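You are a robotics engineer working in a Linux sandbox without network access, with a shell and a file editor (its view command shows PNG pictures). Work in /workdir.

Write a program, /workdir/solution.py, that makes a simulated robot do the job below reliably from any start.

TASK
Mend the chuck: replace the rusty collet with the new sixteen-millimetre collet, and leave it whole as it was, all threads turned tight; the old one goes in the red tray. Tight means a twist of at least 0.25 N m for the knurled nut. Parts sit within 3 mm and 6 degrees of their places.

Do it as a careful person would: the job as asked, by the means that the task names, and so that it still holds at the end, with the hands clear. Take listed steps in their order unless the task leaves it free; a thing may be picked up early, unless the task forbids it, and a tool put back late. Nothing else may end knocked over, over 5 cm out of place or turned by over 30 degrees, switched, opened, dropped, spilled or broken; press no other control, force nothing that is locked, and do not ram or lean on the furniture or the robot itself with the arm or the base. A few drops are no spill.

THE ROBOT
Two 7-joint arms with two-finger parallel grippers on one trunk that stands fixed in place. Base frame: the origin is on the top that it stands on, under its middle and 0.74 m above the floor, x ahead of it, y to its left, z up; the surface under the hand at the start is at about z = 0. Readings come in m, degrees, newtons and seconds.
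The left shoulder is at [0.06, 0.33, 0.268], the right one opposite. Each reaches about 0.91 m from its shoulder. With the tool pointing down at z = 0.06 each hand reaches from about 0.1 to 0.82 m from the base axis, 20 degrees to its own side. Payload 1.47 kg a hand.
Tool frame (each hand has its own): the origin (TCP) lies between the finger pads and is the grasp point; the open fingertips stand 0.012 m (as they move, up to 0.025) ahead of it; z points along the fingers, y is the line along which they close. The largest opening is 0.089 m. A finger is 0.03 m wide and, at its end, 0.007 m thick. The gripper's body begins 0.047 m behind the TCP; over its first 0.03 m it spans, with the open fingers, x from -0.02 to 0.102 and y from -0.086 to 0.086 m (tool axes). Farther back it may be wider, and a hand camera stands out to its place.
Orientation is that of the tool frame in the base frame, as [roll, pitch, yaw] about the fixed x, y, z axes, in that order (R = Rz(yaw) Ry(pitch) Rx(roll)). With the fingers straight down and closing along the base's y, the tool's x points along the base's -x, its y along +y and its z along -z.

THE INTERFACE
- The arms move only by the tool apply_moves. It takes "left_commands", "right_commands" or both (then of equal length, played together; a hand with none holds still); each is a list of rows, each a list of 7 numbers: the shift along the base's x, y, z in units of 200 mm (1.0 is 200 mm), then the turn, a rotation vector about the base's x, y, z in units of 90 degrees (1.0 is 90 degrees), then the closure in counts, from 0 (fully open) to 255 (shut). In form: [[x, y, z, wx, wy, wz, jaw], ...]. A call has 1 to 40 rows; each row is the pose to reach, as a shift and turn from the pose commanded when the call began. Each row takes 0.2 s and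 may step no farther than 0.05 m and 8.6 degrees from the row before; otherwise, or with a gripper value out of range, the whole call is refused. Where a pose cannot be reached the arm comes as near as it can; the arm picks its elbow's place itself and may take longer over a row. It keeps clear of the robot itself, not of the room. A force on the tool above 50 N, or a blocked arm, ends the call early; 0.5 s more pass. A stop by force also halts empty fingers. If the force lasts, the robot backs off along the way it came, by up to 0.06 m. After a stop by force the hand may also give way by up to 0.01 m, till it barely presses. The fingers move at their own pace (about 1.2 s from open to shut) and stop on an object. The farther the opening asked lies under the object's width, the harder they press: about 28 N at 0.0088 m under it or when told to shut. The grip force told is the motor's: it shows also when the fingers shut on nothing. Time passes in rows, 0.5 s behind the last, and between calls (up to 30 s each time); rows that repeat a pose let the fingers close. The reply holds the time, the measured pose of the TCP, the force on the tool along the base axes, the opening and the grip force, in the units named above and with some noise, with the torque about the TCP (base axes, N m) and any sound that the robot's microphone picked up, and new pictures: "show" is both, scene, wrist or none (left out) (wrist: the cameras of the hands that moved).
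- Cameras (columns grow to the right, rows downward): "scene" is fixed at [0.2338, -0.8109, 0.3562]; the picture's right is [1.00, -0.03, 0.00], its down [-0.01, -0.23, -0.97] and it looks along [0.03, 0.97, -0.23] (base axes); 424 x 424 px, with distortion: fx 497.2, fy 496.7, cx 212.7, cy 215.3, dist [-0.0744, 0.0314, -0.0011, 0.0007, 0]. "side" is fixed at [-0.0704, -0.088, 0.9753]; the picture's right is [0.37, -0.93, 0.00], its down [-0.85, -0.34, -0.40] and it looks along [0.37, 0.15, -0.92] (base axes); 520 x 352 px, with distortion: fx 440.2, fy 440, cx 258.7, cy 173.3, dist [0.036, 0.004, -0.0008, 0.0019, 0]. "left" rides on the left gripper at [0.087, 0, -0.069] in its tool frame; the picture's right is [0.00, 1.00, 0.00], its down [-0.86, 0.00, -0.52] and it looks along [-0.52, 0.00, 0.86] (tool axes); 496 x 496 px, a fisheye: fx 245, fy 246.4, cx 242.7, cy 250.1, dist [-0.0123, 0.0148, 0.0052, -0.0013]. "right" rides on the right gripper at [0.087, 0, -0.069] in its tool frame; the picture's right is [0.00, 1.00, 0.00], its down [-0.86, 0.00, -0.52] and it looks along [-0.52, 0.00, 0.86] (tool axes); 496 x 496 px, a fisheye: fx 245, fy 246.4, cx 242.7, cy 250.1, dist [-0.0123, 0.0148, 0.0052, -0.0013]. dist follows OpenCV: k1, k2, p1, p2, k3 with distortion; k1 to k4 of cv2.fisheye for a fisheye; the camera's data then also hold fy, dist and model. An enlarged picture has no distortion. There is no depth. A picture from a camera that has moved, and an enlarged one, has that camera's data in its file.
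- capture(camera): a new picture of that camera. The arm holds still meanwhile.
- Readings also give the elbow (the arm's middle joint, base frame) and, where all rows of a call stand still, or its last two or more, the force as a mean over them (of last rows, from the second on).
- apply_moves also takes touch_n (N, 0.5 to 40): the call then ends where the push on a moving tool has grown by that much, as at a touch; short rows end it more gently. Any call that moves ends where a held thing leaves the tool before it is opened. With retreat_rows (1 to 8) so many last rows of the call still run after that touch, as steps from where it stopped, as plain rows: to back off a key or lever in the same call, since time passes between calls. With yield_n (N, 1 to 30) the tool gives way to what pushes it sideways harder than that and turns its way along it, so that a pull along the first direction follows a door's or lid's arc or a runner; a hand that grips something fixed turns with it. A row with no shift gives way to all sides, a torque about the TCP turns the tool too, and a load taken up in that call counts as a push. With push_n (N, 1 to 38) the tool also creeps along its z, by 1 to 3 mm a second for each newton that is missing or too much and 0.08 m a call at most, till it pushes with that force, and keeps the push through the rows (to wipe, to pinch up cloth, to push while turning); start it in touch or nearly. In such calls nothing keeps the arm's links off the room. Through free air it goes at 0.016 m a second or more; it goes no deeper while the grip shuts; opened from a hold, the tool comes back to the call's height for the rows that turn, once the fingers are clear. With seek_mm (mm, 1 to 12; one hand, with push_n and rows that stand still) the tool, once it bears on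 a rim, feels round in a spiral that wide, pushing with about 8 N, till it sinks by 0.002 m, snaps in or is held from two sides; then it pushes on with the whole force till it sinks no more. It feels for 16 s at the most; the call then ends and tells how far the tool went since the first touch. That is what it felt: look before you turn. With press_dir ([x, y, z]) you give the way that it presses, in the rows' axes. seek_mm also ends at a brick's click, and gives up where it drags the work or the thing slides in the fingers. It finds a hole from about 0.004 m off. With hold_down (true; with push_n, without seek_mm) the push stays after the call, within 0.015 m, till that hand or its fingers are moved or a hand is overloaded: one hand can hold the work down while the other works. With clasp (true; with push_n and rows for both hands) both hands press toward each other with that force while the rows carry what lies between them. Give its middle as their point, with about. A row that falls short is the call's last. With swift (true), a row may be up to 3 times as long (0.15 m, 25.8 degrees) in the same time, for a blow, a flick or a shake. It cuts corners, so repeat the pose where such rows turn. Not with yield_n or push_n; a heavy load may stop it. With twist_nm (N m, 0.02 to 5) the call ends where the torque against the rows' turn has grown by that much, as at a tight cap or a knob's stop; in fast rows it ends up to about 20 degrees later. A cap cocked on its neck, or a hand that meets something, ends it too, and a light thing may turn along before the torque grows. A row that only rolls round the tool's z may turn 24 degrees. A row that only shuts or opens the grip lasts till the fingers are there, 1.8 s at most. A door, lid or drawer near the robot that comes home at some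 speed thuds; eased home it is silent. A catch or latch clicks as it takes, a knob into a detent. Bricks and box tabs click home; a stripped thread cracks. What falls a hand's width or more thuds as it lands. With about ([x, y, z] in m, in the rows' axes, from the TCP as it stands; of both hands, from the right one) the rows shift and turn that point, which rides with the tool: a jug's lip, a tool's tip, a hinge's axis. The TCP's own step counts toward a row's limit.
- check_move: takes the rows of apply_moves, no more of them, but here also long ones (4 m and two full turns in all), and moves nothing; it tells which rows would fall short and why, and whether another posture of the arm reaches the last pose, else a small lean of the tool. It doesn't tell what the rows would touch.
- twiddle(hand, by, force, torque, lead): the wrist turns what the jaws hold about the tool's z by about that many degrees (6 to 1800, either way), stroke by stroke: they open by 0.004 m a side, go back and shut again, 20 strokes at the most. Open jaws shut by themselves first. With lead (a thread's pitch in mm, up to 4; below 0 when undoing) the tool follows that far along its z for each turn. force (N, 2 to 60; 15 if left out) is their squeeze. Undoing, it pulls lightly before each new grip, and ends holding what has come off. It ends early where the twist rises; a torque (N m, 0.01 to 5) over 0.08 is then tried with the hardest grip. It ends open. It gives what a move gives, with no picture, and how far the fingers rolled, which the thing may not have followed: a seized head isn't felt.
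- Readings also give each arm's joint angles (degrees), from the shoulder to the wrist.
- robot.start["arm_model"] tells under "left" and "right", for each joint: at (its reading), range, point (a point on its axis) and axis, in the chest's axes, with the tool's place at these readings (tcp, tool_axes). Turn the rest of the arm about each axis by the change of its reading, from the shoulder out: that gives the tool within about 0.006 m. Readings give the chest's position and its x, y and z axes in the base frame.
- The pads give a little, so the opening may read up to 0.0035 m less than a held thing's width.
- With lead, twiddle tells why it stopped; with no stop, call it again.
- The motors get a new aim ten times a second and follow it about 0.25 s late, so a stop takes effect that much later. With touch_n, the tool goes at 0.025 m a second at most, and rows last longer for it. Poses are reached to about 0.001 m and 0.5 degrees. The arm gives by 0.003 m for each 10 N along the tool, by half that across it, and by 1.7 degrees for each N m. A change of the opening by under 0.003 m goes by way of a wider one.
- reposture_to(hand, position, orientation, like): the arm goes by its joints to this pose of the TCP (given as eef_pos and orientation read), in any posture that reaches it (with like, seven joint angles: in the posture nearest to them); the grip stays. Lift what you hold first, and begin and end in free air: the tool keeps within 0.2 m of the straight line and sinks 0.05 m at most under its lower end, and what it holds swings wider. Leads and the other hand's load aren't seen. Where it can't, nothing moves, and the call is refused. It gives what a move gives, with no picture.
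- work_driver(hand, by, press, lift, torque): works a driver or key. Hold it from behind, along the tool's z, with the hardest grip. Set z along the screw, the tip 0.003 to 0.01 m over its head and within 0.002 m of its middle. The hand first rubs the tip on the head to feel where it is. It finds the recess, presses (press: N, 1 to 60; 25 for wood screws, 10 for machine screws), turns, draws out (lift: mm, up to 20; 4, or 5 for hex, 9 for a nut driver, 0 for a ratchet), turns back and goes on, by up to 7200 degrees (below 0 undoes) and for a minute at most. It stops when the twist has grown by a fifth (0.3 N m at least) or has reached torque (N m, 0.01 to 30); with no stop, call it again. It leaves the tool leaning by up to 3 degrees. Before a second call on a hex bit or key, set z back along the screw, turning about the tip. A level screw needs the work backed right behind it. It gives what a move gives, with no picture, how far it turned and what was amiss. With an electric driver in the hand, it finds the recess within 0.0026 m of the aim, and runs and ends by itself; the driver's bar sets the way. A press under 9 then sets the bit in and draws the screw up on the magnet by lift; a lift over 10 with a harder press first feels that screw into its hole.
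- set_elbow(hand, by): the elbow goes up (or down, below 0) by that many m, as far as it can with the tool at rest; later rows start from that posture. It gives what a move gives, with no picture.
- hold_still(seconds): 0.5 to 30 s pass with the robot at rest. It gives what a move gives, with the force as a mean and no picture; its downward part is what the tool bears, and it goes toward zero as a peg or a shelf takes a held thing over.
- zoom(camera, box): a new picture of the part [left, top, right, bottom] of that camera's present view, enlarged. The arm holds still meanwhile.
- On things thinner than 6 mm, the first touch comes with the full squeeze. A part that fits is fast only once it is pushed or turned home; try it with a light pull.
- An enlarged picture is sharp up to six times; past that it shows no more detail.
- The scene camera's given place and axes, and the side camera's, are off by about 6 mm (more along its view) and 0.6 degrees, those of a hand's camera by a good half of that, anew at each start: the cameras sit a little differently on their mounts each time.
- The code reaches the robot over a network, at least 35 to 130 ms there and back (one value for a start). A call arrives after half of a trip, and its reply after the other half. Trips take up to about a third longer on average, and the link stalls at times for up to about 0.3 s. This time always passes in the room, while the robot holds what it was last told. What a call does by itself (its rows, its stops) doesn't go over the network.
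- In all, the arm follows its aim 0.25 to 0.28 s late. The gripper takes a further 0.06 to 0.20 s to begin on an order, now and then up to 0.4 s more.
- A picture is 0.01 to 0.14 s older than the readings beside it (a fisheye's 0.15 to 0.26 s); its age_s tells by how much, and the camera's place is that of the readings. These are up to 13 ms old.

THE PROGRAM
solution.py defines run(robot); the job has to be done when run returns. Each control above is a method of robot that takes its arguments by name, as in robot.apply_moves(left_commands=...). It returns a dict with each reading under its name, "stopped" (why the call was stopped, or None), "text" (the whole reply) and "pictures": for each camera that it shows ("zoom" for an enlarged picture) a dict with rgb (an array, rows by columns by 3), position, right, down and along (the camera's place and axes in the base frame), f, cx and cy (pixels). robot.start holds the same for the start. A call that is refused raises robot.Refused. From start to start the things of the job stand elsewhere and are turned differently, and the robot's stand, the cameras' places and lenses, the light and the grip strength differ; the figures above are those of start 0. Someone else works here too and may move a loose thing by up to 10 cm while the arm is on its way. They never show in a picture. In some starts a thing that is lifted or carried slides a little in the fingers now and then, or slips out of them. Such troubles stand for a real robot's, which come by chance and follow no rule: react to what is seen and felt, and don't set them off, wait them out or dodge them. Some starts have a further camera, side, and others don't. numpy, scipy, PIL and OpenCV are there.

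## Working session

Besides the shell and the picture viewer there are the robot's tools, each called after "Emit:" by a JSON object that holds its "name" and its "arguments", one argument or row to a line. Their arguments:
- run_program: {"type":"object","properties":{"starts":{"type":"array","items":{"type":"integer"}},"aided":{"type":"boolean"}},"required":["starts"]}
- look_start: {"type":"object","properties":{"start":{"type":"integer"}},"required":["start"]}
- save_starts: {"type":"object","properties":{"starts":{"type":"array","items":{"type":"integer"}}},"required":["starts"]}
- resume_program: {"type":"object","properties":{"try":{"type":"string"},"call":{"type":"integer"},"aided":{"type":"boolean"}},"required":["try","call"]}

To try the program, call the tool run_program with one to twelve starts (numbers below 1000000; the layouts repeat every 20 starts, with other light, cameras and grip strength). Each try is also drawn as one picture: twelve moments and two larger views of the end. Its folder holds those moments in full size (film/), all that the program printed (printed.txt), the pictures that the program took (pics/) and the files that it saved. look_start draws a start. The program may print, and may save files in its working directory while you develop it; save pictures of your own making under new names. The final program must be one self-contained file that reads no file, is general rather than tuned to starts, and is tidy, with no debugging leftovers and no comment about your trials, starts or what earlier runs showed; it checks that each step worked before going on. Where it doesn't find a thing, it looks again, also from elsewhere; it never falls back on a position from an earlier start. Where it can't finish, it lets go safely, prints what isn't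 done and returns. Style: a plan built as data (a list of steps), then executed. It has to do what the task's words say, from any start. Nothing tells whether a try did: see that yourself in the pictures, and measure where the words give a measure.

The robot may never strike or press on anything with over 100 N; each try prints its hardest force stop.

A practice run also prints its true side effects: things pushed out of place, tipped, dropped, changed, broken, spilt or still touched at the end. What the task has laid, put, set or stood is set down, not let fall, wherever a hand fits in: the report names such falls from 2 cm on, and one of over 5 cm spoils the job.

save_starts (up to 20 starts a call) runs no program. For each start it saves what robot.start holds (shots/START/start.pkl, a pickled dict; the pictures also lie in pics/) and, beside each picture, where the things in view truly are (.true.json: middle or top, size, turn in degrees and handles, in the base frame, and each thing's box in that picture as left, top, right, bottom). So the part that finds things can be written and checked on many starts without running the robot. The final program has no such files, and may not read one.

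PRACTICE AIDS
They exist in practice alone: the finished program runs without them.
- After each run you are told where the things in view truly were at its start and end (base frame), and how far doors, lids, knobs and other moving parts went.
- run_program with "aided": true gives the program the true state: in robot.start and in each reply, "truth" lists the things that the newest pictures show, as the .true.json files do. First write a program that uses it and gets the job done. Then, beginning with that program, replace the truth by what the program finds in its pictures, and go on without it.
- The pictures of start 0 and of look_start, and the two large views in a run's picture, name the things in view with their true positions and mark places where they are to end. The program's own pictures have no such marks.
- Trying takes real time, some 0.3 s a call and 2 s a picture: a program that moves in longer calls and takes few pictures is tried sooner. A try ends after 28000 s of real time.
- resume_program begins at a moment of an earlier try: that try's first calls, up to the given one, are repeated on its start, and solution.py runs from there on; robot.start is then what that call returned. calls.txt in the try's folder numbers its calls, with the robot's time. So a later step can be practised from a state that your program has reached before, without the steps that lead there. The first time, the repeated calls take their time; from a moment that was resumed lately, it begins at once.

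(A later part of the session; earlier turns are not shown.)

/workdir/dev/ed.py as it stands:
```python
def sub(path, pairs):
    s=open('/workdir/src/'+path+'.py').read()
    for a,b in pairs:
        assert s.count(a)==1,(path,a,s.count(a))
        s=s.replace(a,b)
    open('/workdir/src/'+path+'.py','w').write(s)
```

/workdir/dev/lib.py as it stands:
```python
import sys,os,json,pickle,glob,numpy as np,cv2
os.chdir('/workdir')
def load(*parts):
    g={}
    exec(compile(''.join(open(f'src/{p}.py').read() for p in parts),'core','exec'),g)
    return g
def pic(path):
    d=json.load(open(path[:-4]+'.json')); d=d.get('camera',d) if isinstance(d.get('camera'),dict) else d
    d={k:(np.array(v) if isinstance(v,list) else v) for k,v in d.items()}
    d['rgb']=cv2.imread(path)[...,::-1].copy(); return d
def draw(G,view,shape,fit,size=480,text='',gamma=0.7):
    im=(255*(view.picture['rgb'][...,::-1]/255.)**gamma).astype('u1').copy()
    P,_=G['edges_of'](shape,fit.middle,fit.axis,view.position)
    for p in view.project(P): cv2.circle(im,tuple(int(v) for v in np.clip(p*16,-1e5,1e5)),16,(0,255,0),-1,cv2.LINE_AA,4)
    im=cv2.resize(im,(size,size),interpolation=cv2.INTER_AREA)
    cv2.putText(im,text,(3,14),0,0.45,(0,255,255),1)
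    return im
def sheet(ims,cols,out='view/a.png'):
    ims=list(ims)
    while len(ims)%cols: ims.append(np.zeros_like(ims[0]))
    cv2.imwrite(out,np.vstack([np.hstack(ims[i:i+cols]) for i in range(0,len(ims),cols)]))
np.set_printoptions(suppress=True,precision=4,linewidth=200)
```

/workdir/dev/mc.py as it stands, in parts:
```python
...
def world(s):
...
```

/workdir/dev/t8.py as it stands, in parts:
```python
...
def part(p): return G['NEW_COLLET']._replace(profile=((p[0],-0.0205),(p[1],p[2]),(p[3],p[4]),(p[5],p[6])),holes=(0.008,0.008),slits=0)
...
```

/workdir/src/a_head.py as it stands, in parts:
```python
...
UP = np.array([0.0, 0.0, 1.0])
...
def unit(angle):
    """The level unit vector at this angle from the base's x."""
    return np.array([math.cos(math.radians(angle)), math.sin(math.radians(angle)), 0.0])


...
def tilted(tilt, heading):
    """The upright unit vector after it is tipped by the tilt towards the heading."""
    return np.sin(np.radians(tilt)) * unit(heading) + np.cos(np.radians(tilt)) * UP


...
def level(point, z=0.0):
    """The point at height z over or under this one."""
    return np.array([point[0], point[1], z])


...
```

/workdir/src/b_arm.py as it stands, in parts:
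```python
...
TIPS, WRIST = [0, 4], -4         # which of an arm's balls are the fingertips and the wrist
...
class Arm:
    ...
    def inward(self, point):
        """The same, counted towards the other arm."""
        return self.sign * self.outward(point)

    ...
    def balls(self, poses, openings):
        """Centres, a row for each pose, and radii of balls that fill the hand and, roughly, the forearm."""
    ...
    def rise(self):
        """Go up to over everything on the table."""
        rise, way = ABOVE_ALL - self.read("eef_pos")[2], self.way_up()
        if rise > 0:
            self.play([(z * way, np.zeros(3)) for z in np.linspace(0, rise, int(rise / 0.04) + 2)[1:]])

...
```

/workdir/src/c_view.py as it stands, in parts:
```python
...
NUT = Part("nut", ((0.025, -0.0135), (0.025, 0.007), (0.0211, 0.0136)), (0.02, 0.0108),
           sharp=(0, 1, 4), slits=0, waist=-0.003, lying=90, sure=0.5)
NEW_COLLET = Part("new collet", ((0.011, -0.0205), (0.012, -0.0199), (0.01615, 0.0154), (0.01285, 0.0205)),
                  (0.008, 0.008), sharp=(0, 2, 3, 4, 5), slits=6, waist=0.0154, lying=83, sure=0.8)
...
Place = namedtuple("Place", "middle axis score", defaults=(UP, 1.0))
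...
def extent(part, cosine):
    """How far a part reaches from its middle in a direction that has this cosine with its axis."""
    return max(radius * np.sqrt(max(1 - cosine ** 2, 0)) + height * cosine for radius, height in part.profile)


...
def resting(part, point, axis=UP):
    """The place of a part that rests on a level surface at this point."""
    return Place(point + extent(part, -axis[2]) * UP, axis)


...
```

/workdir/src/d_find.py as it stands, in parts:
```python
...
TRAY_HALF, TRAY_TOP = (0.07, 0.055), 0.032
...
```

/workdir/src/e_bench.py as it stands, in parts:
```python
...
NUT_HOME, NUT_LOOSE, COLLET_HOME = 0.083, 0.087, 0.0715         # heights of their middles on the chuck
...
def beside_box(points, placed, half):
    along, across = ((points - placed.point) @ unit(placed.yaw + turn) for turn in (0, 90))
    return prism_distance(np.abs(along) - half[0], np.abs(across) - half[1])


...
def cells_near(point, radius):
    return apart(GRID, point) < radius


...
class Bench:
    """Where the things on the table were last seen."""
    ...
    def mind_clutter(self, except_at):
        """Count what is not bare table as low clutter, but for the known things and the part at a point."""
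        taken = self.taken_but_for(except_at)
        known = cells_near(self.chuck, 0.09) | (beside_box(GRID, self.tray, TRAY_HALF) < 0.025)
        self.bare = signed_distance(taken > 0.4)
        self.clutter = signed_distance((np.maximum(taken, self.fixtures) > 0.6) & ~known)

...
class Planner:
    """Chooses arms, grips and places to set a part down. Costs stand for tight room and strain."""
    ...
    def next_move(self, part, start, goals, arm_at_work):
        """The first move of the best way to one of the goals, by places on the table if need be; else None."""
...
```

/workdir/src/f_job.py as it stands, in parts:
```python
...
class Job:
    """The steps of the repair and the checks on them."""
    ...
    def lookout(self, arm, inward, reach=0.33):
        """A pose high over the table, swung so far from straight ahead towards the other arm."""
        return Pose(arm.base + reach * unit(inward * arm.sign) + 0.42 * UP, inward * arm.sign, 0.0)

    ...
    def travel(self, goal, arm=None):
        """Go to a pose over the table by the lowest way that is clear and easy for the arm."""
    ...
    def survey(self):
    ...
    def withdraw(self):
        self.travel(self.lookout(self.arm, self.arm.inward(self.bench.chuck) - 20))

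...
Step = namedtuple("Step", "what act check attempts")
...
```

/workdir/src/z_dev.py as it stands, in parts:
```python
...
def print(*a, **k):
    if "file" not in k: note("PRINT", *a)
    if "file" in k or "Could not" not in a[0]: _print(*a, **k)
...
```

View /tmp/m189.png

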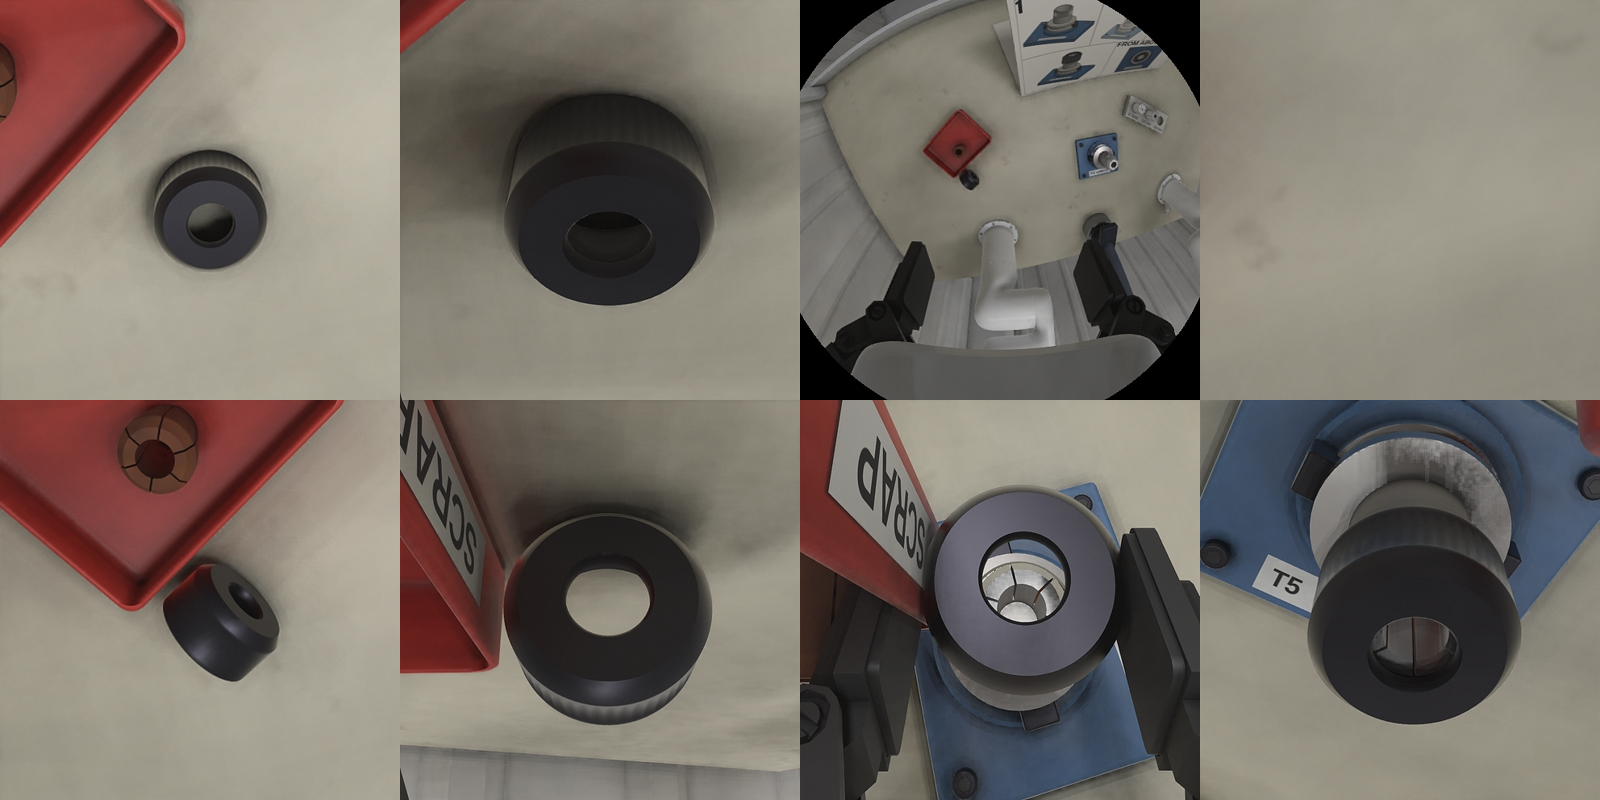

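```bash
cd /workdir; grep -n "TIPS\|WRIST =\|BALLS\|TRAY_HALF\s*,\|TRAY_TOP" src/*.py | head -20; sed -n '/def balls/,/def through/p' src/b_arm.py | head -40; sed -n '/def rise/,/^$/p' src/b_arm.py; sed -n 1,40p src/b_arm.py; sed -n 1,60p dev/mc.py; cat dev/ed.py
```

```text
src/b_arm.py:7:HAND_BALLS = np.array([          # x, y, z and radius in the tool frame
src/b_arm.py:11:FINGER_BALLS = np.array([        # the same, with y counted from the pad
src/b_arm.py:14:TIPS, WRIST = [0, 4], -4         # which of an arm's balls are the fingertips and the wrist
src/b_arm.py:151:        balls = np.vstack([FINGER_BALLS, FINGER_BALLS * [1, -1, 1, 1], HAND_BALLS])
src/b_arm.py:152:        sides = np.repeat([0.5, -0.5, 0.0], [len(FINGER_BALLS), len(FINGER_BALLS), len(HAND_BALLS)])
src/d_find.py:17:TRAY_HALF, TRAY_TOP = (0.07, 0.055), 0.032
src/d_find.py:113:        labels, count = ndimage.label(plan_of([view], "red", TRAY_TOP * 0.6) > 0.5)
src/d_find.py:116:            misfit = np.abs(np.sort(size)[::-1] - np.multiply(TRAY_HALF, 2)).sum()
src/e_bench.py:57:        return beside_box(point, self.tray, TRAY_HALF) < -0.004 and point[2] < TRAY_TOP
src/e_bench.py:99:        loose = np.minimum(prism_distance(walls, heights - TRAY_TOP), self.off_leaflet(centres) - 0.008)
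src/e_bench.py:182:            free &= out[:, WRIST] < np.maximum(limit, out[:, TIPS].mean(1) + 0.02)
    def balls(self, poses, openings):
        """Centres, a row for each pose, and radii of balls that fill the hand and, roughly, the forearm."""
        balls = np.vstack([FINGER_BALLS, FINGER_BALLS * [1, -1, 1, 1], HAND_BALLS])
        sides = np.repeat([0.5, -0.5, 0.0], [len(FINGER_BALLS), len(FINGER_BALLS), len(HAND_BALLS)])
        local = balls[:, :3] + np.outer(openings, sides)[..., None] * [0, 1, 0]
        centres = np.array([[pose.point] for pose in poses]) + local @ np.array([pose.axes().T for pose in poses])
        forearm = np.linspace(centres[:, -1], level(self.base, 0.56), 6, axis=1)[:, 1:4]
        return np.hstack([centres, forearm]), np.r_[balls[:, 3], [0.05] * 3]

    def between(self, start, end, stride):
        """Poses from start to end, swinging round the column."""
        def polar(pose):
            outward = self.outward(pose.point)
            return np.array([apart(pose.point, self.base), outward, pose.point[2],
                             wrap(pose.heading - outward), pose.lean])

        a, b = polar(start), polar(end)
        reach, swing, rise, roll, lean = b - a
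        length = np.linalg.norm([reach, np.radians(swing) * max(a[0], b[0]), rise])
        count = int(np.ceil(max(length / stride, np.hypot(swing + roll, lean) / 7.5, 1e-6)))
        return [Pose(self.base + r * unit(outward) + z * UP, outward + heading, lean)
                for r, outward, z, heading, lean in np.linspace(a, b, count + 1)[1:]]

    def through(self, stations, stride):
    def rise(self):
        """Go up to over everything on the table."""
        rise, way = ABOVE_ALL - self.read("eef_pos")[2], self.way_up()
        if rise > 0:
            self.play([(z * way, np.zeros(3)) for z in np.linspace(0, rise, int(rise / 0.04) + 2)[1:]])


# ---------------------------------------------------------------- the arms

WIDEST, BACK_OFF, WRIST_BACK, ABOVE_ALL = 0.089, 0.045, 0.3, 0.38
OFF_COLUMN = 0.157               # the gripper's body comes no nearer to the axis of its own arm's column
PAST_MAST = 0.228                # the reach at which a hand passes between its column and the robot's mast
HAND_BALLS = np.array([          # x, y, z and radius in the tool frame
    [0.087, 0.0, -0.069, 0.024], [0.055, 0.0, -0.1, 0.02],
    [0.0, 0.025, -0.1, 0.035], [0.0, -0.025, -0.1, 0.035],
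    [0.0, 0.0, -0.15, 0.055], [0.0, 0.0, -0.21, 0.05], [0.0, 0.0, -0.27, 0.055]])
FINGER_BALLS = np.array([        # the same, with y counted from the pad
    [0.008, 0.004, 0.016, 0.008], [-0.008, 0.004, 0.016, 0.008],
    [0.0, 0.008, -0.008, 0.016], [0.0, 0.02, -0.045, 0.022]])
TIPS, WRIST = [0, 4], -4         # which of an arm's balls are the fingertips and the wrist


class Pose(namedtuple("Pose", "point heading lean")):
    """A pose of the tool: its camera stands out towards the heading and dips by the lean."""

    def axes(self):
        (c, s, _), (cos, sin, _) = unit(self.heading), unit(self.lean)
        return np.array([[c * cos, s, -c * sin], [s * cos, -c, -s * sin], [-sin, 0.0, -cos]])

    def at(self, z):
        return self._replace(point=level(self.point, z))

    def shifted(self, shift):
        return self._replace(point=self.point + shift)

    def ahead(self, distance):
        """The point so far along the fingers from the TCP."""
        return self.point + distance * self.axes()[:, 2]

    def backed(self):
        """The pose from which the hand looks at a grip and goes in for it."""
        return self.shifted(BACK_OFF * tilted(self.lean / 2, self.heading))


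class Link:
    """The robot with its newest readings."""
import sys,time; sys.path.insert(0,'/workdir/dev')
from lib import *
G=load('a_head','b_arm','c_view','d_find','e_bench')
globals().update({k:v for k,v in G.items() if not k.startswith('__')})
class R: pass
def world(s):
    st=pickle.load(open(f'shots/{s}/start.pkl','rb')); T={}
    for f in glob.glob(f'shots/{s}/pics/*.true.json'):
        for t in json.load(open(f))['things']: T[t['name']]=t
    r=R(); r.start=st; link=Link(r); arms=Arm(link,'right'),Arm(link,'left'); b=Bench(arms)
    b.chuck=level(T['knurled nut']['centre'])
    b.tray=Placed(level(T['red tray']['top']),T['red tray']['yaw'])
    b.leaflet=Placed(level(T['collet leaflet']['centre']),T['collet leaflet']['yaw'])
    b.taken[:]=0.5
    b.taken[(GRID[...,0]>0.0)&(GRID[...,0]<0.6)&(np.abs(GRID[...,1])<0.5)]=0
    d=(GRID-b.leaflet.point); b.taken[(np.abs(d@unit(b.leaflet.yaw))<0.26)&(d@unit(b.leaflet.yaw+90)>-0.105)]=0.5
    for a in arms: b.taken[cells_near(a.base,0.08)]=0.5
    b.taken[cells_near(np.zeros(3),0.06)]=0.5
    b.taken[cells_near(b.chuck,0.085)]=1; b.taken[beside_box(GRID,b.tray,TRAY_HALF)<0.008]=1
    c=T.get('four-millimetre collet')
    if c: b.taken[beside_box(GRID,Placed(level(c['centre'])+0.054*unit(c['yaw']),c['yaw']),(0.09,0.032))<0]=1
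    return arms,b,T
if __name__=='__main__':
  rng=np.random.default_rng(int(sys.argv[1])); N=int(sys.argv[2]); part={'c':NEW_COLLET,'n':NUT}[sys.argv[3]]
  for s in map(int,sys.argv[4:] or range(20)):
    try: arms,b,T=world(s)
    except KeyError as e: print(s,'missing',e); continue
    P=Planner(b); b.mind_clutter(b.chuck)
    if part.slits:
        nut=P.stances(arms[0],NUT,P.spare_places(NUT,[UP],4,0.05))[0].place.middle; b.taken[cells_near(nut,0.032)]=1
    base=b.taken.copy(); out=[]; t0=time.time()
    for k in range(N):
        b.taken=base.copy(); b.mind_clutter(b.chuck)
        while True:
            p=b.chuck+rng.uniform(0.09,0.28)*unit(rng.uniform(0,360))
            if p[0]>0.08 and read_plan(b.bare,p[None])[0]>0.02: break
        ax=tilted(part.lying,rng.uniform(0,360)) if rng.random()<(0.85 if part.slits else 0.3) else -UP
        place=resting(part,p,ax); goal=Place(level(b.chuck,COLLET_HOME if part.slits else NUT_LOOSE)); arm=arms[0]; seq=''
        first=place
        for n in range(7):
            b.taken=base.copy(); b.taken[cells_near(place.middle,0.03)]=1; b.mind_clutter(place.middle)
            try:
                m=P.next_move(part,place,[goal],arm)
                if not m: raise Trouble("no hand gets at")
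            except Trouble as e: seq+=f'!{str(e)[:14]}@{np.round(place.middle[:2],2)}{bearing(place.axis):.0f}/{place.axis[2]:.0f}'; break
            arm=m.arm; place=m.goal; seq+='G' if place is goal else 'u' if place.axis[2]>0.9 else 'i' if place.axis[2]<-0.9 else 'l'
            if place is goal: break
        out.append(seq)
    print(s,f'{time.time()-t0:.0f}s',*out,flush=True)
def sub(path, pairs):
    s=open('/workdir/src/'+path+'.py').read()
    for a,b in pairs:
        assert s.count(a)==1,(path,a,s.count(a))
        s=s.replace(a,b)
    open('/workdir/src/'+path+'.py','w').write(s)
```

```bash
cd /workdir; cat > /tmp/e1.py <<'E'
import sys; sys.path.insert(0,'/workdir/dev')
from ed import sub
sub('b_arm',[("TIPS, WRIST = [0, 4], -4         #","TIPS, WRIST = [0, 1, 4, 5], -4   #")])
sub('e_bench',[('''    def off_leaflet(self, points):''','''    def pinches_tray(self, tips, middles):
        """For each row of fingertips, whether the tray's wall is between one of them and the middle of its part."""
        tips_in, part_in = (beside_box(points, self.tray, TRAY_HALF) < -0.002 for points in (tips, middles[:, None]))
        return ((tips_in != part_in) & (tips[..., 2] < TRAY_TOP + 0.008)).any(1)

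    def off_leaflet(self, points):'''),
('''        free = (firm > -0.003) & (firm_back > 0.004)
''','''        middles = np.array([stance.place.middle for stance in stances])
        free = (firm > -0.003) & (firm_back > 0.004) & ~self.bench.pinches_tray(centres[:, TIPS], middles)
''')])
sub('f_job',[('''        self.travel(self.lookout(self.arm, self.arm.inward(self.bench.chuck) - 20))
''','''        for arm in self.arms:
            arm.rise()
'''),
('''    Step("take the hands clear"''','''    Step("see that the rusty collet is still in the tray", Job.scrap_old_collet, Job.old_collet_in_tray, 3),
    Step("take the hands clear"'''),
('''    def survey(self):
        for arm in self.arms:
            arm.rise()
''','''    def survey(self):
        self.withdraw()
''')])
E
python3 /tmp/e1.py
cat > dev/mc_tray.py <<'E'
import sys; sys.path.insert(0,'/workdir/dev')
from mc import *
rng=np.random.default_rng(int(sys.argv[1])); N=int(sys.argv[2]); part={'c':NEW_COLLET,'n':NUT}[sys.argv[3]]
real=Bench.pinches_tray
for s in map(int,sys.argv[4:]):
    try: arms,b,T=world(s)
    except KeyError as e: print(s,'missing',e); continue
    P=Planner(b); base=b.taken.copy(); out=[]; t0=time.time()
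    for k in range(N):
        ax=tilted(part.lying,rng.uniform(0,360)) if rng.random()<0.8 else UP
        side=rng.integers(4); n=unit(b.tray.yaw+90*side); t=unit(b.tray.yaw+90*side+90)
        p=level(b.tray.point)+n*(TRAY_HALF[side%2]+extent(part,-ax@n)+0.001)+t*rng.uniform(-1,1)*TRAY_HALF[1-side%2]
        place=resting(part,p,ax); goal=Place(level(b.chuck,COLLET_HOME if part.slits else NUT_LOOSE))
        b.taken=base.copy(); b.taken[cells_near(place.middle,0.03)]=1; b.mind_clutter(place.middle)
        Bench.pinches_tray=lambda self,t,m: np.zeros(len(m),bool)
        m=P.next_move(part,place,[goal],arms[0]); Bench.pinches_tray=real
        if not m: r='none'
        else:
            c,_=m.arm.balls([m.grip.pose],[m.grip.hold.opening])
            if real(b,c[:,TIPS],place.middle[None])[0]:
                m=P.next_move(part,place,[goal],arms[0]); r='PINCH->'+(f'ok{m.cost:.2f}/{m.grip.hold.slant[1]:.0f}' if m else 'none')
            else: r='ok'
        out.append(r+f'({abs(ax@n):.1f},{ax[2]:.0f})')
    print(s,sys.argv[3],f'{time.time()-t0:.0f}s',*out,flush=True)
E
nproc; (timeout 70 python3 dev/mc_tray.py 1 8 n 9 3 5 & timeout 70 python3 dev/mc_tray.py 2 8 c 9 3 5 & wait); cat final.sh; sh final.sh
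```

```text
2
9 n 26s ok(0.8,0) ok(0.9,0) ok(0.2,0) ok(1.0,0) ok(0.7,0) PINCH->ok0.09/0(0.9,0) ok(0.6,0) ok(1.0,0)
9 c 33s PINCH->ok0.13/-1(0.2,0) ok(0.6,0) PINCH->ok0.13/0(0.9,0) ok(0.8,0) ok(1.0,0) PINCH->ok0.16/0(0.8,0) PINCH->ok0.15/1(0.3,0) ok(0.0,1)
3 n 22s ok(1.0,0) PINCH->ok0.09/0(0.8,0) ok(0.0,1) PINCH->ok0.14/0(0.7,0) ok(0.0,1) ok(0.0,1) ok(0.9,0) ok(0.8,0)
3 c 34s ok(0.5,0) ok(0.0,1) ok(0.0,1) PINCH->ok0.13/0(0.8,0) ok(1.0,0) PINCH->ok0.08/-0(1.0,0) PINCH->ok0.13/1(0.2,0) PINCH->ok0.12/-1(0.1,0)
cd /workdir; cat src/a_head.py src/b_arm.py src/c_view.py src/d_find.py src/e_bench.py src/f_job.py | grep -vE '^\s*note\(' > solution.py; python3 -c "import solution"
```

Emit:
{"name": "run_program", "arguments": {
  "starts": [189,192]
}}

```text
start 189: the program ran to its end; ended at 354 s after 202 calls; force stops 0; side effects: none; picture: runs/075_start189/film.png
truly, at the start (base frame, m): sixteen-millimetre collet middle [0.242, -0.295, 0.021], turned -84.0 degrees; knurled nut middle [0.255, -0.01, 0.083], turned -90.0 degrees; rusty collet middle [0.255, -0.01, 0.072], turned -90.0 degrees; red tray top [0.356, 0.336, 0.004], turned -58.0 degrees; four-millimetre collet middle [0.371, -0.139, 0.029], turned -116.0 degrees; ten-millimetre collet middle [0.347, -0.187, 0.029], turned -99.0 degrees; collet leaflet middle [0.555, -0.034, 0.133], turned -85.0 degrees; collet block middle [0.344, -0.186, 0.01], turned -116.0 degrees; scrap tray middle [0.356, 0.336, 0.016], turned -58.0 degrees
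truly, at the end (base frame, m): sixteen-millimetre collet middle [0.255, -0.01, 0.072], turned -40.0 degrees; knurled nut middle [0.255, -0.01, 0.082], turned -41.0 degrees; rusty collet middle [0.351, 0.332, 0.025], turned -26.0 degrees; red tray top [0.356, 0.336, 0.004], turned -58.0 degrees; ten-millimetre collet middle [0.347, -0.187, 0.029], turned -99.0 degrees; four-millimetre collet middle [0.371, -0.139, 0.029], turned -116.0 degrees; scrap tray middle [0.356, 0.336, 0.016], turned -58.0 degrees; collet block middle [0.344, -0.186, 0.01], turned -116.0 degrees; collet leaflet middle [0.555, -0.034, 0.133], turned -85.0 degrees
Could not put the nut on its thread: the right arm was stopped: stopped in row 12 (right hand): the held thing left the tool; the commanded pose is now the measured one.
The nut is turned tight with 0.50 N m.
The chuck is mended.

start 192: the program ran to its end; ended at 324 s after 184 calls; force stops 0; side effects: none; picture: runs/075_start192/film.png
truly, at the start (base frame, m): sixteen-millimetre collet middle [0.319, -0.191, 0.021], turned -171.0 degrees; knurled nut middle [0.305, -0.11, 0.083], turned -90.0 degrees; rusty collet middle [0.305, -0.11, 0.072], turned -90.0 degrees; red tray top [0.166, 0.142, 0.004], turned -63.0 degrees; four-millimetre collet middle [0.387, -0.266, 0.029], turned -95.0 degrees; collet leaflet middle [0.526, 0.012, 0.133], turned -91.0 degrees; ten-millimetre collet middle [0.383, -0.32, 0.029], turned -78.0 degrees; collet block middle [0.379, -0.32, 0.01], turned -95.0 degrees; scrap tray middle [0.166, 0.142, 0.016], turned -63.0 degrees
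truly, at the end (base frame, m): sixteen-millimetre collet middle [0.306, -0.11, 0.072], turned -53.0 degrees; knurled nut middle [0.305, -0.11, 0.082], turned 35.0 degrees; rusty collet middle [0.162, 0.146, 0.025], turned -55.0 degrees; red tray top [0.166, 0.142, 0.004], turned -63.0 degrees; four-millimetre collet middle [0.387, -0.266, 0.029], turned -95.0 degrees; ten-millimetre collet middle [0.383, -0.32, 0.029], turned -78.0 degrees; collet block middle [0.379, -0.32, 0.01], turned -95.0 degrees; collet leaflet middle [0.526, 0.012, 0.133], turned -91.0 degrees
The nut is turned tight with 0.51 N m.
The chuck is mended.
```

```bash
cd /workdir; cp solution.py old/final_075.py
```

```text
(no output)
```

Emit:
{"name": "run_program", "arguments": {
  "starts": [193,194,195,196]
}}

```text
start 193: the program ran to its end; ended at 340 s after 200 calls; force stops 0; side effects: none; picture: runs/076_start193/film.png
truly, at the start (base frame, m): sixteen-millimetre collet middle [0.172, -0.171, 0.021], turned 168.0 degrees; knurled nut middle [0.305, -0.16, 0.083], turned -90.0 degrees; rusty collet middle [0.305, -0.16, 0.072], turned -90.0 degrees; red tray top [0.195, 0.098, 0.004], turned -113.0 degrees; collet leaflet middle [0.565, -0.079, 0.133], turned -110.0 degrees; ten-millimetre collet middle [0.322, -0.376, 0.029], turned -57.0 degrees; collet block middle [0.318, -0.377, 0.01], turned -74.0 degrees; four-millimetre collet middle [0.307, -0.324, 0.029], turned -74.0 degrees; scrap tray middle [0.195, 0.098, 0.016], turned -113.0 degrees
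truly, at the end (base frame, m): sixteen-millimetre collet middle [0.304, -0.16, 0.072], turned 148.0 degrees; knurled nut middle [0.305, -0.16, 0.082], turned 34.0 degrees; rusty collet middle [0.197, 0.101, 0.025], turned -52.0 degrees; red tray top [0.195, 0.098, 0.004], turned -113.0 degrees; four-millimetre collet middle [0.307, -0.324, 0.029], turned -74.0 degrees; ten-millimetre collet middle [0.322, -0.376, 0.029], turned -57.0 degrees; collet leaflet middle [0.565, -0.079, 0.133], turned -110.0 degrees; collet block middle [0.318, -0.377, 0.01], turned -74.0 degrees
Could not put the nut on its thread: the nut is no longer where it was.
The nut is turned tight with 0.58 N m.
The chuck is mended.

start 194: the program ran to its end; ended at 372 s after 219 calls; force stops 0; side effects: none; picture: runs/076_start194/film.png
truly, at the start (base frame, m): sixteen-millimetre collet middle [0.235, -0.031, 0.021], turned 66.0 degrees; knurled nut middle [0.279, 0.131, 0.083], turned -135.0 degrees; rusty collet middle [0.279, 0.131, 0.072], turned -135.0 degrees; red tray top [0.499, 0.505, 0.004], turned -129.0 degrees; collet leaflet middle [0.559, 0.127, 0.133], turned -126.0 degrees; scrap tray middle [0.499, 0.505, 0.016], turned -129.0 degrees; four-millimetre collet middle [0.144, 0.157, 0.029], turned -125.0 degrees; ten-millimetre collet middle [0.113, 0.113, 0.029], turned -108.0 degrees; collet block middle [0.109, 0.115, 0.01], turned -125.0 degrees
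truly, at the end (base frame, m): sixteen-millimetre collet middle [0.279, 0.131, 0.072], turned 138.0 degrees; knurled nut middle [0.279, 0.131, 0.082], turned -127.0 degrees; rusty collet middle [0.501, 0.51, 0.025], turned -146.0 degrees; red tray top [0.499, 0.505, 0.004], turned -129.0 degrees; collet leaflet middle [0.559, 0.127, 0.133], turned -126.0 degrees
Could not seat the new collet in the chuck: the new collet does not come along: stopped in row 2 (left hand): the held thing left the tool; the commanded pose is now the measured one.
Could not put the nut on its thread: the left arm was stopped: stopped in row 7 (left hand): the held thing left the tool; the commanded pose is now the measured one.
The nut is turned tight with 0.41 N m.
The chuck is mended.

start 195: the program ran to its end; ended at 396 s after 236 calls; force stops 0; side effects: none; picture: runs/076_start195/film.png
truly, at the start (base frame, m): sixteen-millimetre collet middle [0.289, -0.083, 0.021], turned -13.0 degrees; knurled nut middle [0.305, 0.04, 0.083], turned -90.0 degrees; rusty collet middle [0.305, 0.04, 0.072], turned -90.0 degrees; red tray top [0.388, 0.39, 0.004], turned -84.0 degrees; collet leaflet middle [0.588, 0.062, 0.133], turned -79.0 degrees; ten-millimetre collet middle [0.194, -0.142, 0.029], turned -47.0 degrees; scrap tray middle [0.388, 0.39, 0.016], turned -84.0 degrees; four-millimetre collet middle [0.17, -0.093, 0.029], turned -64.0 degrees; collet block middle [0.19, -0.144, 0.01], turned -64.0 degrees
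truly, at the end (base frame, m): sixteen-millimetre collet middle [0.305, 0.04, 0.072], turned 44.0 degrees; knurled nut middle [0.305, 0.04, 0.082], turned 54.0 degrees; rusty collet middle [0.387, 0.39, 0.025], turned -124.0 degrees; red tray top [0.388, 0.39, 0.004], turned -84.0 degrees; collet leaflet middle [0.588, 0.062, 0.133], turned -79.0 degrees; scrap tray middle [0.388, 0.39, 0.016], turned -84.0 degrees
Could not put the rusty collet in the red tray: the left arm was stopped: stopped in row 3 (left hand): the held thing left the tool; the commanded pose is now the measured one.
Could not put the rusty collet in the red tray: the left arm was stopped: stopped in row 3 (left hand): the held thing left the tool; the commanded pose is now the measured one.
Could not put the rusty collet in the red tray: the left arm was stopped: stopped in row 15 (left hand): the held thing left the tool; the commanded pose is now the measured one.
The nut is turned tight with 0.63 N m.
The chuck is mended.

start 196: the program ran to its end; ended at 334 s after 201 calls; force stops 0; side effects: none; picture: runs/076_start196/film.png
truly, at the start (base frame, m): sixteen-millimetre collet middle [0.242, -0.286, 0.021], turned -70.0 degrees; knurled nut middle [0.205, -0.01, 0.083], turned -90.0 degrees; rusty collet middle [0.205, -0.01, 0.072], turned -90.0 degrees; red tray top [0.256, 0.332, 0.004], turned -101.0 degrees; collet leaflet middle [0.449, 0.229, 0.133], turned -91.0 degrees; four-millimetre collet middle [0.177, -0.158, 0.029], turned -90.0 degrees; ten-millimetre collet middle [0.178, -0.212, 0.029], turned -73.0 degrees; collet block middle [0.174, -0.212, 0.01], turned -90.0 degrees; scrap tray middle [0.256, 0.332, 0.016], turned -101.0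 degrees
truly, at the end (base frame, m): sixteen-millimetre collet middle [0.205, -0.01, 0.072], turned 12.0 degrees; knurled nut middle [0.205, -0.01, 0.082], turned 30.0 degrees; rusty collet middle [0.248, 0.314, 0.025], turned -127.0 degrees; red tray top [0.256, 0.332, 0.004], turned -101.0 degrees; collet leaflet middle [0.449, 0.229, 0.133], turned -91.0 degrees; scrap tray middle [0.256, 0.332, 0.016], turned -101.0 degrees; ten-millimetre collet middle [0.178, -0.212, 0.029], turned -73.0 degrees
The nut is turned tight with 0.48 N m.
The chuck is mended.
```

```bash
cd /workdir; ls -ld --time-style=full-iso runs/07[56]_*/printed.txt runs/07[56]_*/solution.py
```

```text
-rw-r--r-- 1 agent agent   230 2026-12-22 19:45:39.144928795 +0000 runs/075_start189/printed.txt
-rw-r--r-- 1 agent agent 81331 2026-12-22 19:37:02.083888072 +0000 runs/075_start189/solution.py
-rw-r--r-- 1 agent agent    60 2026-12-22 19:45:04.044927117 +0000 runs/075_start192/printed.txt
-rw-r--r-- 1 agent agent 81331 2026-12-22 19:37:00.727746701 +0000 runs/075_start192/solution.py
-rw-r--r-- 1 agent agent   132 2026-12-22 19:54:36.472954482 +0000 runs/076_start193/printed.txt
-rw-r--r-- 1 agent agent 81331 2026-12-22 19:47:03.500994862 +0000 runs/076_start193/solution.py
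-rw-r--r-- 1 agent agent   411 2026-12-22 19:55:33.552957211 +0000 runs/076_start194/printed.txt
-rw-r--r-- 1 agent agent 81331 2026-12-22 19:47:05.032115073 +0000 runs/076_start194/solution.py
-rw-r--r-- 1 agent agent   595 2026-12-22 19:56:25.568959698 +0000 runs/076_start195/printed.txt
-rw-r--r-- 1 agent agent 81331 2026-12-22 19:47:02.950699092 +0000 runs/076_start195/solution.py
-rw-r--r-- 1 agent agent    60 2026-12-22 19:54:21.864953784 +0000 runs/076_start196/printed.txt
-rw-r--r-- 1 agent agent 81331 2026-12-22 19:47:03.576903725 +0000 runs/076_start196/solution.py
```

Emit:
{"name": "run_program", "arguments": {
  "starts": [197,198,199,200,201]
}}

```text
start 197: the program ran to its end; ended at 346 s after 199 calls; force stops 0; side effects: none; picture: runs/077_start197/film.png
truly, at the start (base frame, m): sixteen-millimetre collet middle [0.204, -0.44, 0.021], turned -83.0 degrees; knurled nut middle [0.205, -0.11, 0.083], turned -90.0 degrees; rusty collet middle [0.205, -0.11, 0.072], turned -90.0 degrees; red tray top [0.276, 0.225, 0.004], turned -106.0 degrees; collet leaflet middle [0.502, -0.05, 0.133], turned -86.0 degrees; four-millimetre collet middle [0.188, -0.235, 0.029], turned -88.0 degrees; ten-millimetre collet middle [0.19, -0.289, 0.029], turned -71.0 degrees; scrap tray middle [0.276, 0.225, 0.016], turned -106.0 degrees
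truly, at the end (base frame, m): sixteen-millimetre collet middle [0.206, -0.11, 0.072], turned 11.0 degrees; knurled nut middle [0.205, -0.11, 0.082], turned -26.0 degrees; rusty collet middle [0.274, 0.232, 0.025], turned -78.0 degrees; red tray top [0.276, 0.225, 0.004], turned -106.0 degrees; collet leaflet middle [0.502, -0.05, 0.133], turned -86.0 degrees; scrap tray middle [0.276, 0.225, 0.016], turned -106.0 degrees; ten-millimetre collet middle [0.19, -0.289, 0.029], turned -71.0 degrees; four-millimetre collet middle [0.188, -0.235, 0.029], turned -88.0 degrees
The nut is turned tight with 0.70 N m.
The chuck is mended.

start 198: the program ran to its end; ended at 320 s after 185 calls; force stops 0; side effects: none; picture: runs/077_start198/film.png
truly, at the start (base frame, m): sixteen-millimetre collet middle [0.278, -0.264, 0.021], turned -75.0 degrees; knurled nut middle [0.305, -0.11, 0.083], turned -90.0 degrees; rusty collet middle [0.305, -0.11, 0.072], turned -90.0 degrees; red tray top [0.321, 0.164, 0.004], turned -89.0 degrees; collet leaflet middle [0.608, 0.036, 0.133], turned -103.0 degrees; ten-millimetre collet middle [0.195, -0.32, 0.029], turned -59.0 degrees; scrap tray middle [0.321, 0.164, 0.016], turned -89.0 degrees; four-millimetre collet middle [0.182, -0.268, 0.029], turned -76.0 degrees; collet block middle [0.191, -0.321, 0.01], turned -76.0 degrees
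truly, at the end (base frame, m): sixteen-millimetre collet middle [0.305, -0.11, 0.072], turned -50.0 degrees; knurled nut middle [0.305, -0.11, 0.082], turned 25.0 degrees; rusty collet middle [0.322, 0.168, 0.025], turned -71.0 degrees; red tray top [0.321, 0.164, 0.004], turned -89.0 degrees; scrap tray middle [0.321, 0.164, 0.016], turned -89.0 degrees; ten-millimetre collet middle [0.195, -0.32, 0.029], turned -59.0 degrees; four-millimetre collet middle [0.182, -0.268, 0.029], turned -76.0 degrees
The nut is turned tight with 0.63 N m.
The chuck is mended.

start 199: the program ran to its end; ended at 333 s after 201 calls; force stops 0; side effects: none; picture: runs/077_start199/film.png
truly, at the start (base frame, m): sixteen-millimetre collet middle [0.048, -0.211, 0.021], turned -17.0 degrees; knurled nut middle [0.205, -0.01, 0.083], turned -90.0 degrees; rusty collet middle [0.205, -0.01, 0.072], turned -90.0 degrees; red tray top [0.323, 0.347, 0.004], turned -100.0 degrees; collet leaflet middle [0.499, 0.024, 0.133], turned -76.0 degrees; four-millimetre collet middle [0.273, -0.179, 0.029], turned -76.0 degrees; ten-millimetre collet middle [0.286, -0.232, 0.029], turned -59.0 degrees; scrap tray middle [0.323, 0.347, 0.016], turned -100.0 degrees; collet block middle [0.282, -0.233, 0.01], turned -76.0 degrees
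truly, at the end (base frame, m): sixteen-millimetre collet middle [0.205, -0.01, 0.072], turned -37.0 degrees; knurled nut middle [0.205, -0.01, 0.082], turned 59.0 degrees; rusty collet middle [0.326, 0.35, 0.025], turned -18.0 degrees; red tray top [0.323, 0.347, 0.004], turned -100.0 degrees; ten-millimetre collet middle [0.286, -0.232, 0.029], turned -59.0 degrees; four-millimetre collet middle [0.273, -0.179, 0.029], turned -76.0 degrees; collet leaflet middle [0.499, 0.024, 0.133], turned -76.0 degrees; collet block middle [0.282, -0.233, 0.01], turned -76.0 degrees; scrap tray middle [0.323, 0.347, 0.016], turned -100.0 degrees
The nut is turned tight with 0.54 N m.
The chuck is mended.

start 200: the program ran to its end; ended at 340 s after 195 calls; force stops 0; side effects: none; picture: runs/077_start200/film.png
truly, at the start (base frame, m): sixteen-millimetre collet middle [0.418, -0.244, 0.021], turned -34.0 degrees; knurled nut middle [0.305, -0.11, 0.083], turned -90.0 degrees; rusty collet middle [0.305, -0.11, 0.072], turned -90.0 degrees; red tray top [0.184, 0.197, 0.004], turned -114.0 degrees; collet leaflet middle [0.536, 0.068, 0.133], turned -106.0 degrees; four-millimetre collet middle [0.29, -0.263, 0.029], turned -115.0 degrees; ten-millimetre collet middle [0.267, -0.312, 0.029], turned -98.0 degrees; collet block middle [0.263, -0.31, 0.01], turned -115.0 degrees
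truly, at the end (base frame, m): sixteen-millimetre collet middle [0.305, -0.109, 0.072], turned -3.0 degrees; knurled nut middle [0.305, -0.11, 0.082], turned -33.0 degrees; rusty collet middle [0.187, 0.204, 0.025], turned -146.0 degrees; red tray top [0.184, 0.197, 0.004], turned -114.0 degrees; four-millimetre collet middle [0.29, -0.263, 0.029], turned -115.0 degrees; ten-millimetre collet middle [0.267, -0.312, 0.029], turned -98.0 degrees; collet leaflet middle [0.536, 0.068, 0.133], turned -106.0 degrees; collet block middle [0.263, -0.31, 0.01], turned -115.0 degrees
Could not put the nut on its thread: the nut is no longer where it was.
The nut is turned tight with 0.72 N m.
The chuck is mended.

start 201: the program ran to its end; ended at 337 s after 185 calls; force stops 0; side effects: none; picture: runs/077_start201/film.png
truly, at the start (base frame, m): sixteen-millimetre collet middle [0.202, -0.197, 0.021], turned 70.0 degrees; knurled nut middle [0.305, -0.16, 0.083], turned -90.0 degrees; rusty collet middle [0.305, -0.16, 0.072], turned -90.0 degrees; red tray top [0.357, 0.235, 0.004], turned -121.0 degrees; collet leaflet middle [0.527, -0.179, 0.133], turned -97.0 degrees; four-millimetre collet middle [0.223, -0.298, 0.029], turned -106.0 degrees; ten-millimetre collet middle [0.208, -0.35, 0.029], turned -89.0 degrees; collet block middle [0.204, -0.348, 0.01], turned -106.0 degrees; scrap tray middle [0.357, 0.235, 0.016], turned -121.0 degrees
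truly, at the end (base frame, m): sixteen-millimetre collet middle [0.305, -0.16, 0.072], turned 48.0 degrees; knurled nut middle [0.305, -0.16, 0.082], turned 28.0 degrees; rusty collet middle [0.351, 0.23, 0.025], turned -40.0 degrees; red tray top [0.357, 0.235, 0.004], turned -121.0 degrees; collet leaflet middle [0.527, -0.179, 0.133], turned -97.0 degrees; scrap tray middle [0.357, 0.235, 0.016], turned -121.0 degrees; four-millimetre collet middle [0.223, -0.298, 0.029], turned -106.0 degrees; ten-millimetre collet middle [0.208, -0.35, 0.029], turned -89.0 degrees
The nut is turned tight with 0.37 N m.
The chuck is mended.
```

```bash
cd /workdir; python3 -c "
from PIL import Image, ImageDraw
import glob
W=340
im=Image.new('RGB',(W*5,W*2))
for i,s in enumerate(range(192,202)):
    f=sorted(glob.glob(f'runs/07[567]_start{s}/film/*.png'))[-1]
    p=Image.open(f).convert('RGB').resize((W,W)); ImageDraw.Draw(p).text((4,4),str(s),fill='yellow')
    im.paste(p,((i%5)*W,(i//5)*W))
im.save('/tmp/ends.png')
"; cmp solution.py runs/077_start201/solution.py && cmp solution.py old/final_075.py && echo "same build"; grep -nE "note\(|open\(|truth|pickle|imwrite|TODO|^import|^from" solution.py; wc -l solution.py; cat /tmp/x168.py; cat dev/resume_tail.py; cat build.sh
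```

```text
same build
10:import math
11:from collections import namedtuple
12:from itertools import compress, product
14:import cv2
15:import numpy as np
16:from scipy import ndimage
17:from scipy.spatial.transform import Rotation
1471:    def chuck_is_open(self):
1583 solution.py
def _resume(robot):
    start = dict(robot.start); start["pictures"] = {s: robot.capture(camera=s)["pictures"][s] for s in ("left", "right")}
    class R:
        def __getattr__(self, n): return start if n == "start" else getattr(robot, n)
    job = Job(R()); b = job.bench
    for arm, s in ((job.left, CAL[0]), (job.right, CAL[1])):
        job.eyes[arm].chuck, job.eyes[arm].error = level(s), np.array(s[2:])
    b.chuck = job.eye.chuck
    b.tray = Placed(level(TR), TR[2]); b.leaflet = Placed(level(LF), LF[2])
    job.seen = dict(zip((NUT, OLD_COLLET, NEW_COLLET), np.array(SEEN)))
    for arm in job.arms[::-1]: b.remember(job.eyes[arm].overview())
    for step in PLAN[5:6]:
        _print(step.what, carry_out(job, step))
    raise SystemExit("practice of one step only")
_run = _resume
CAL=[[0.21, 0.0609, -0.0006, -0.0057, 0.0014], [0.2091, 0.0603, 0.0055, 0.0021, -0.0094]]; TR=(0.378,0.389,-130); LF=(0.522,0.037,-125); SEEN=[[0.311,0.127,0.014],[0.379,0.392,0.025],[0.1,-0.1,0.1]]; PATIENCE=600
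def _resume(robot):
    start = dict(robot.start); start["pictures"] = {s: robot.capture(camera=s)["pictures"][s] for s in ("left", "right")}
    class R:
        def __getattr__(self, n): return start if n == "start" else getattr(robot, n)
    job = Job(R()); b = job.bench
    for arm, s in ((job.left, CAL[0]), (job.right, CAL[1])):
        job.eyes[arm].chuck, job.eyes[arm].error = level(s), np.array(s[2:])
    b.chuck = job.eye.chuck
    b.tray = Placed(level(TR), TR[2]); b.leaflet = Placed(level(LF), LF[2])
    job.seen = dict(zip((NUT, OLD_COLLET, NEW_COLLET), np.array(SEEN)))
    for arm in job.arms[::-1]: b.remember(job.eyes[arm].overview())
    for step in PLAN[5:6]:
        _print(step.what, carry_out(job, step))
    raise SystemExit("practice of one step only")
_run = _resume
cd /workdir; cat src/a_head.py src/b_arm.py src/c_view.py src/d_find.py src/e_bench.py src/f_job.py src/z_dev.py > solution.py; echo "$1" >> solution.py; python3 -c "import solution"
```

View /tmp/ends.png

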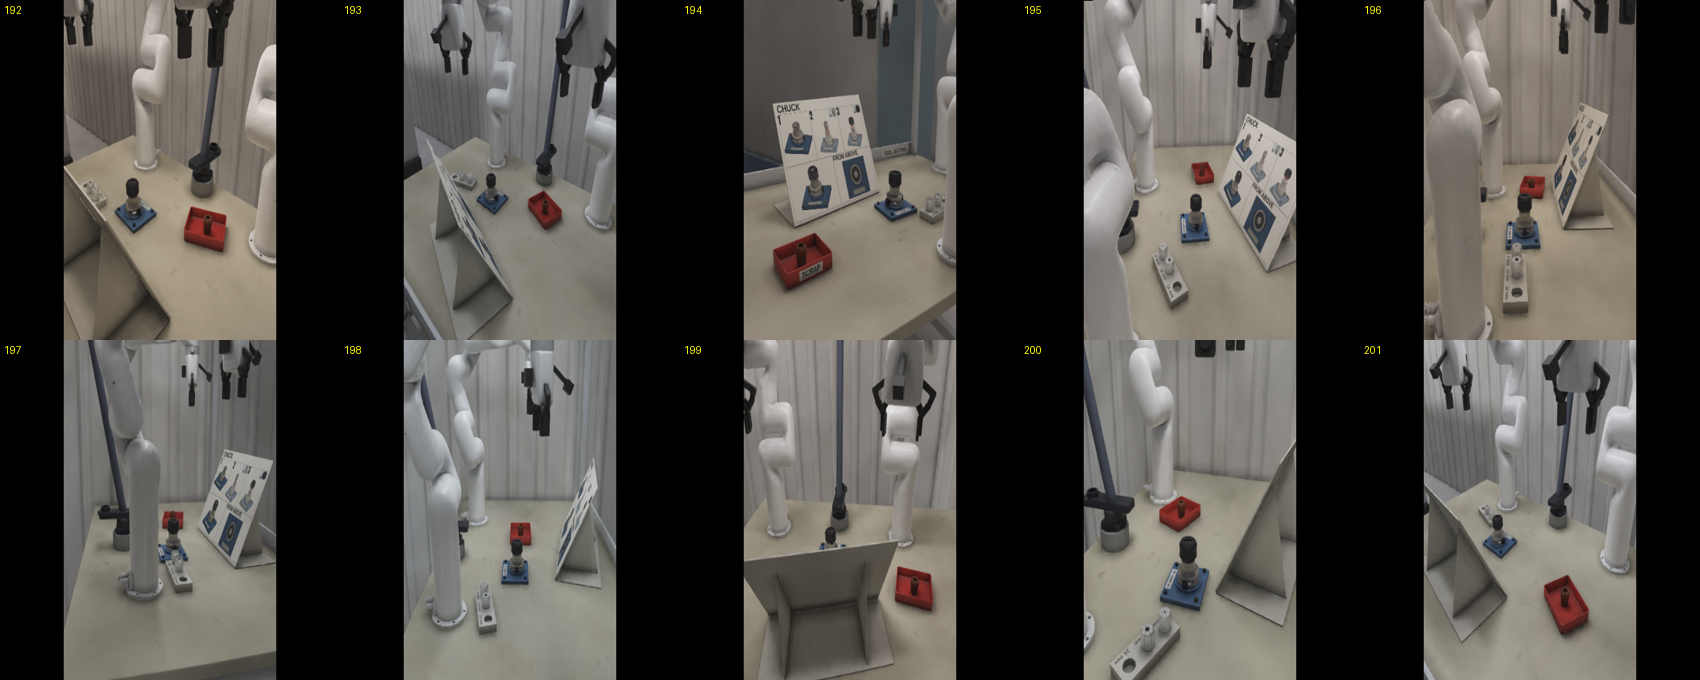

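```bash
cd /workdir; cmp solution.py runs/077_start201/solution.py && echo "same build"; python3 -c "import solution; print(len(solution.PLAN), 'steps')"
```

```text
same build
10 steps
```

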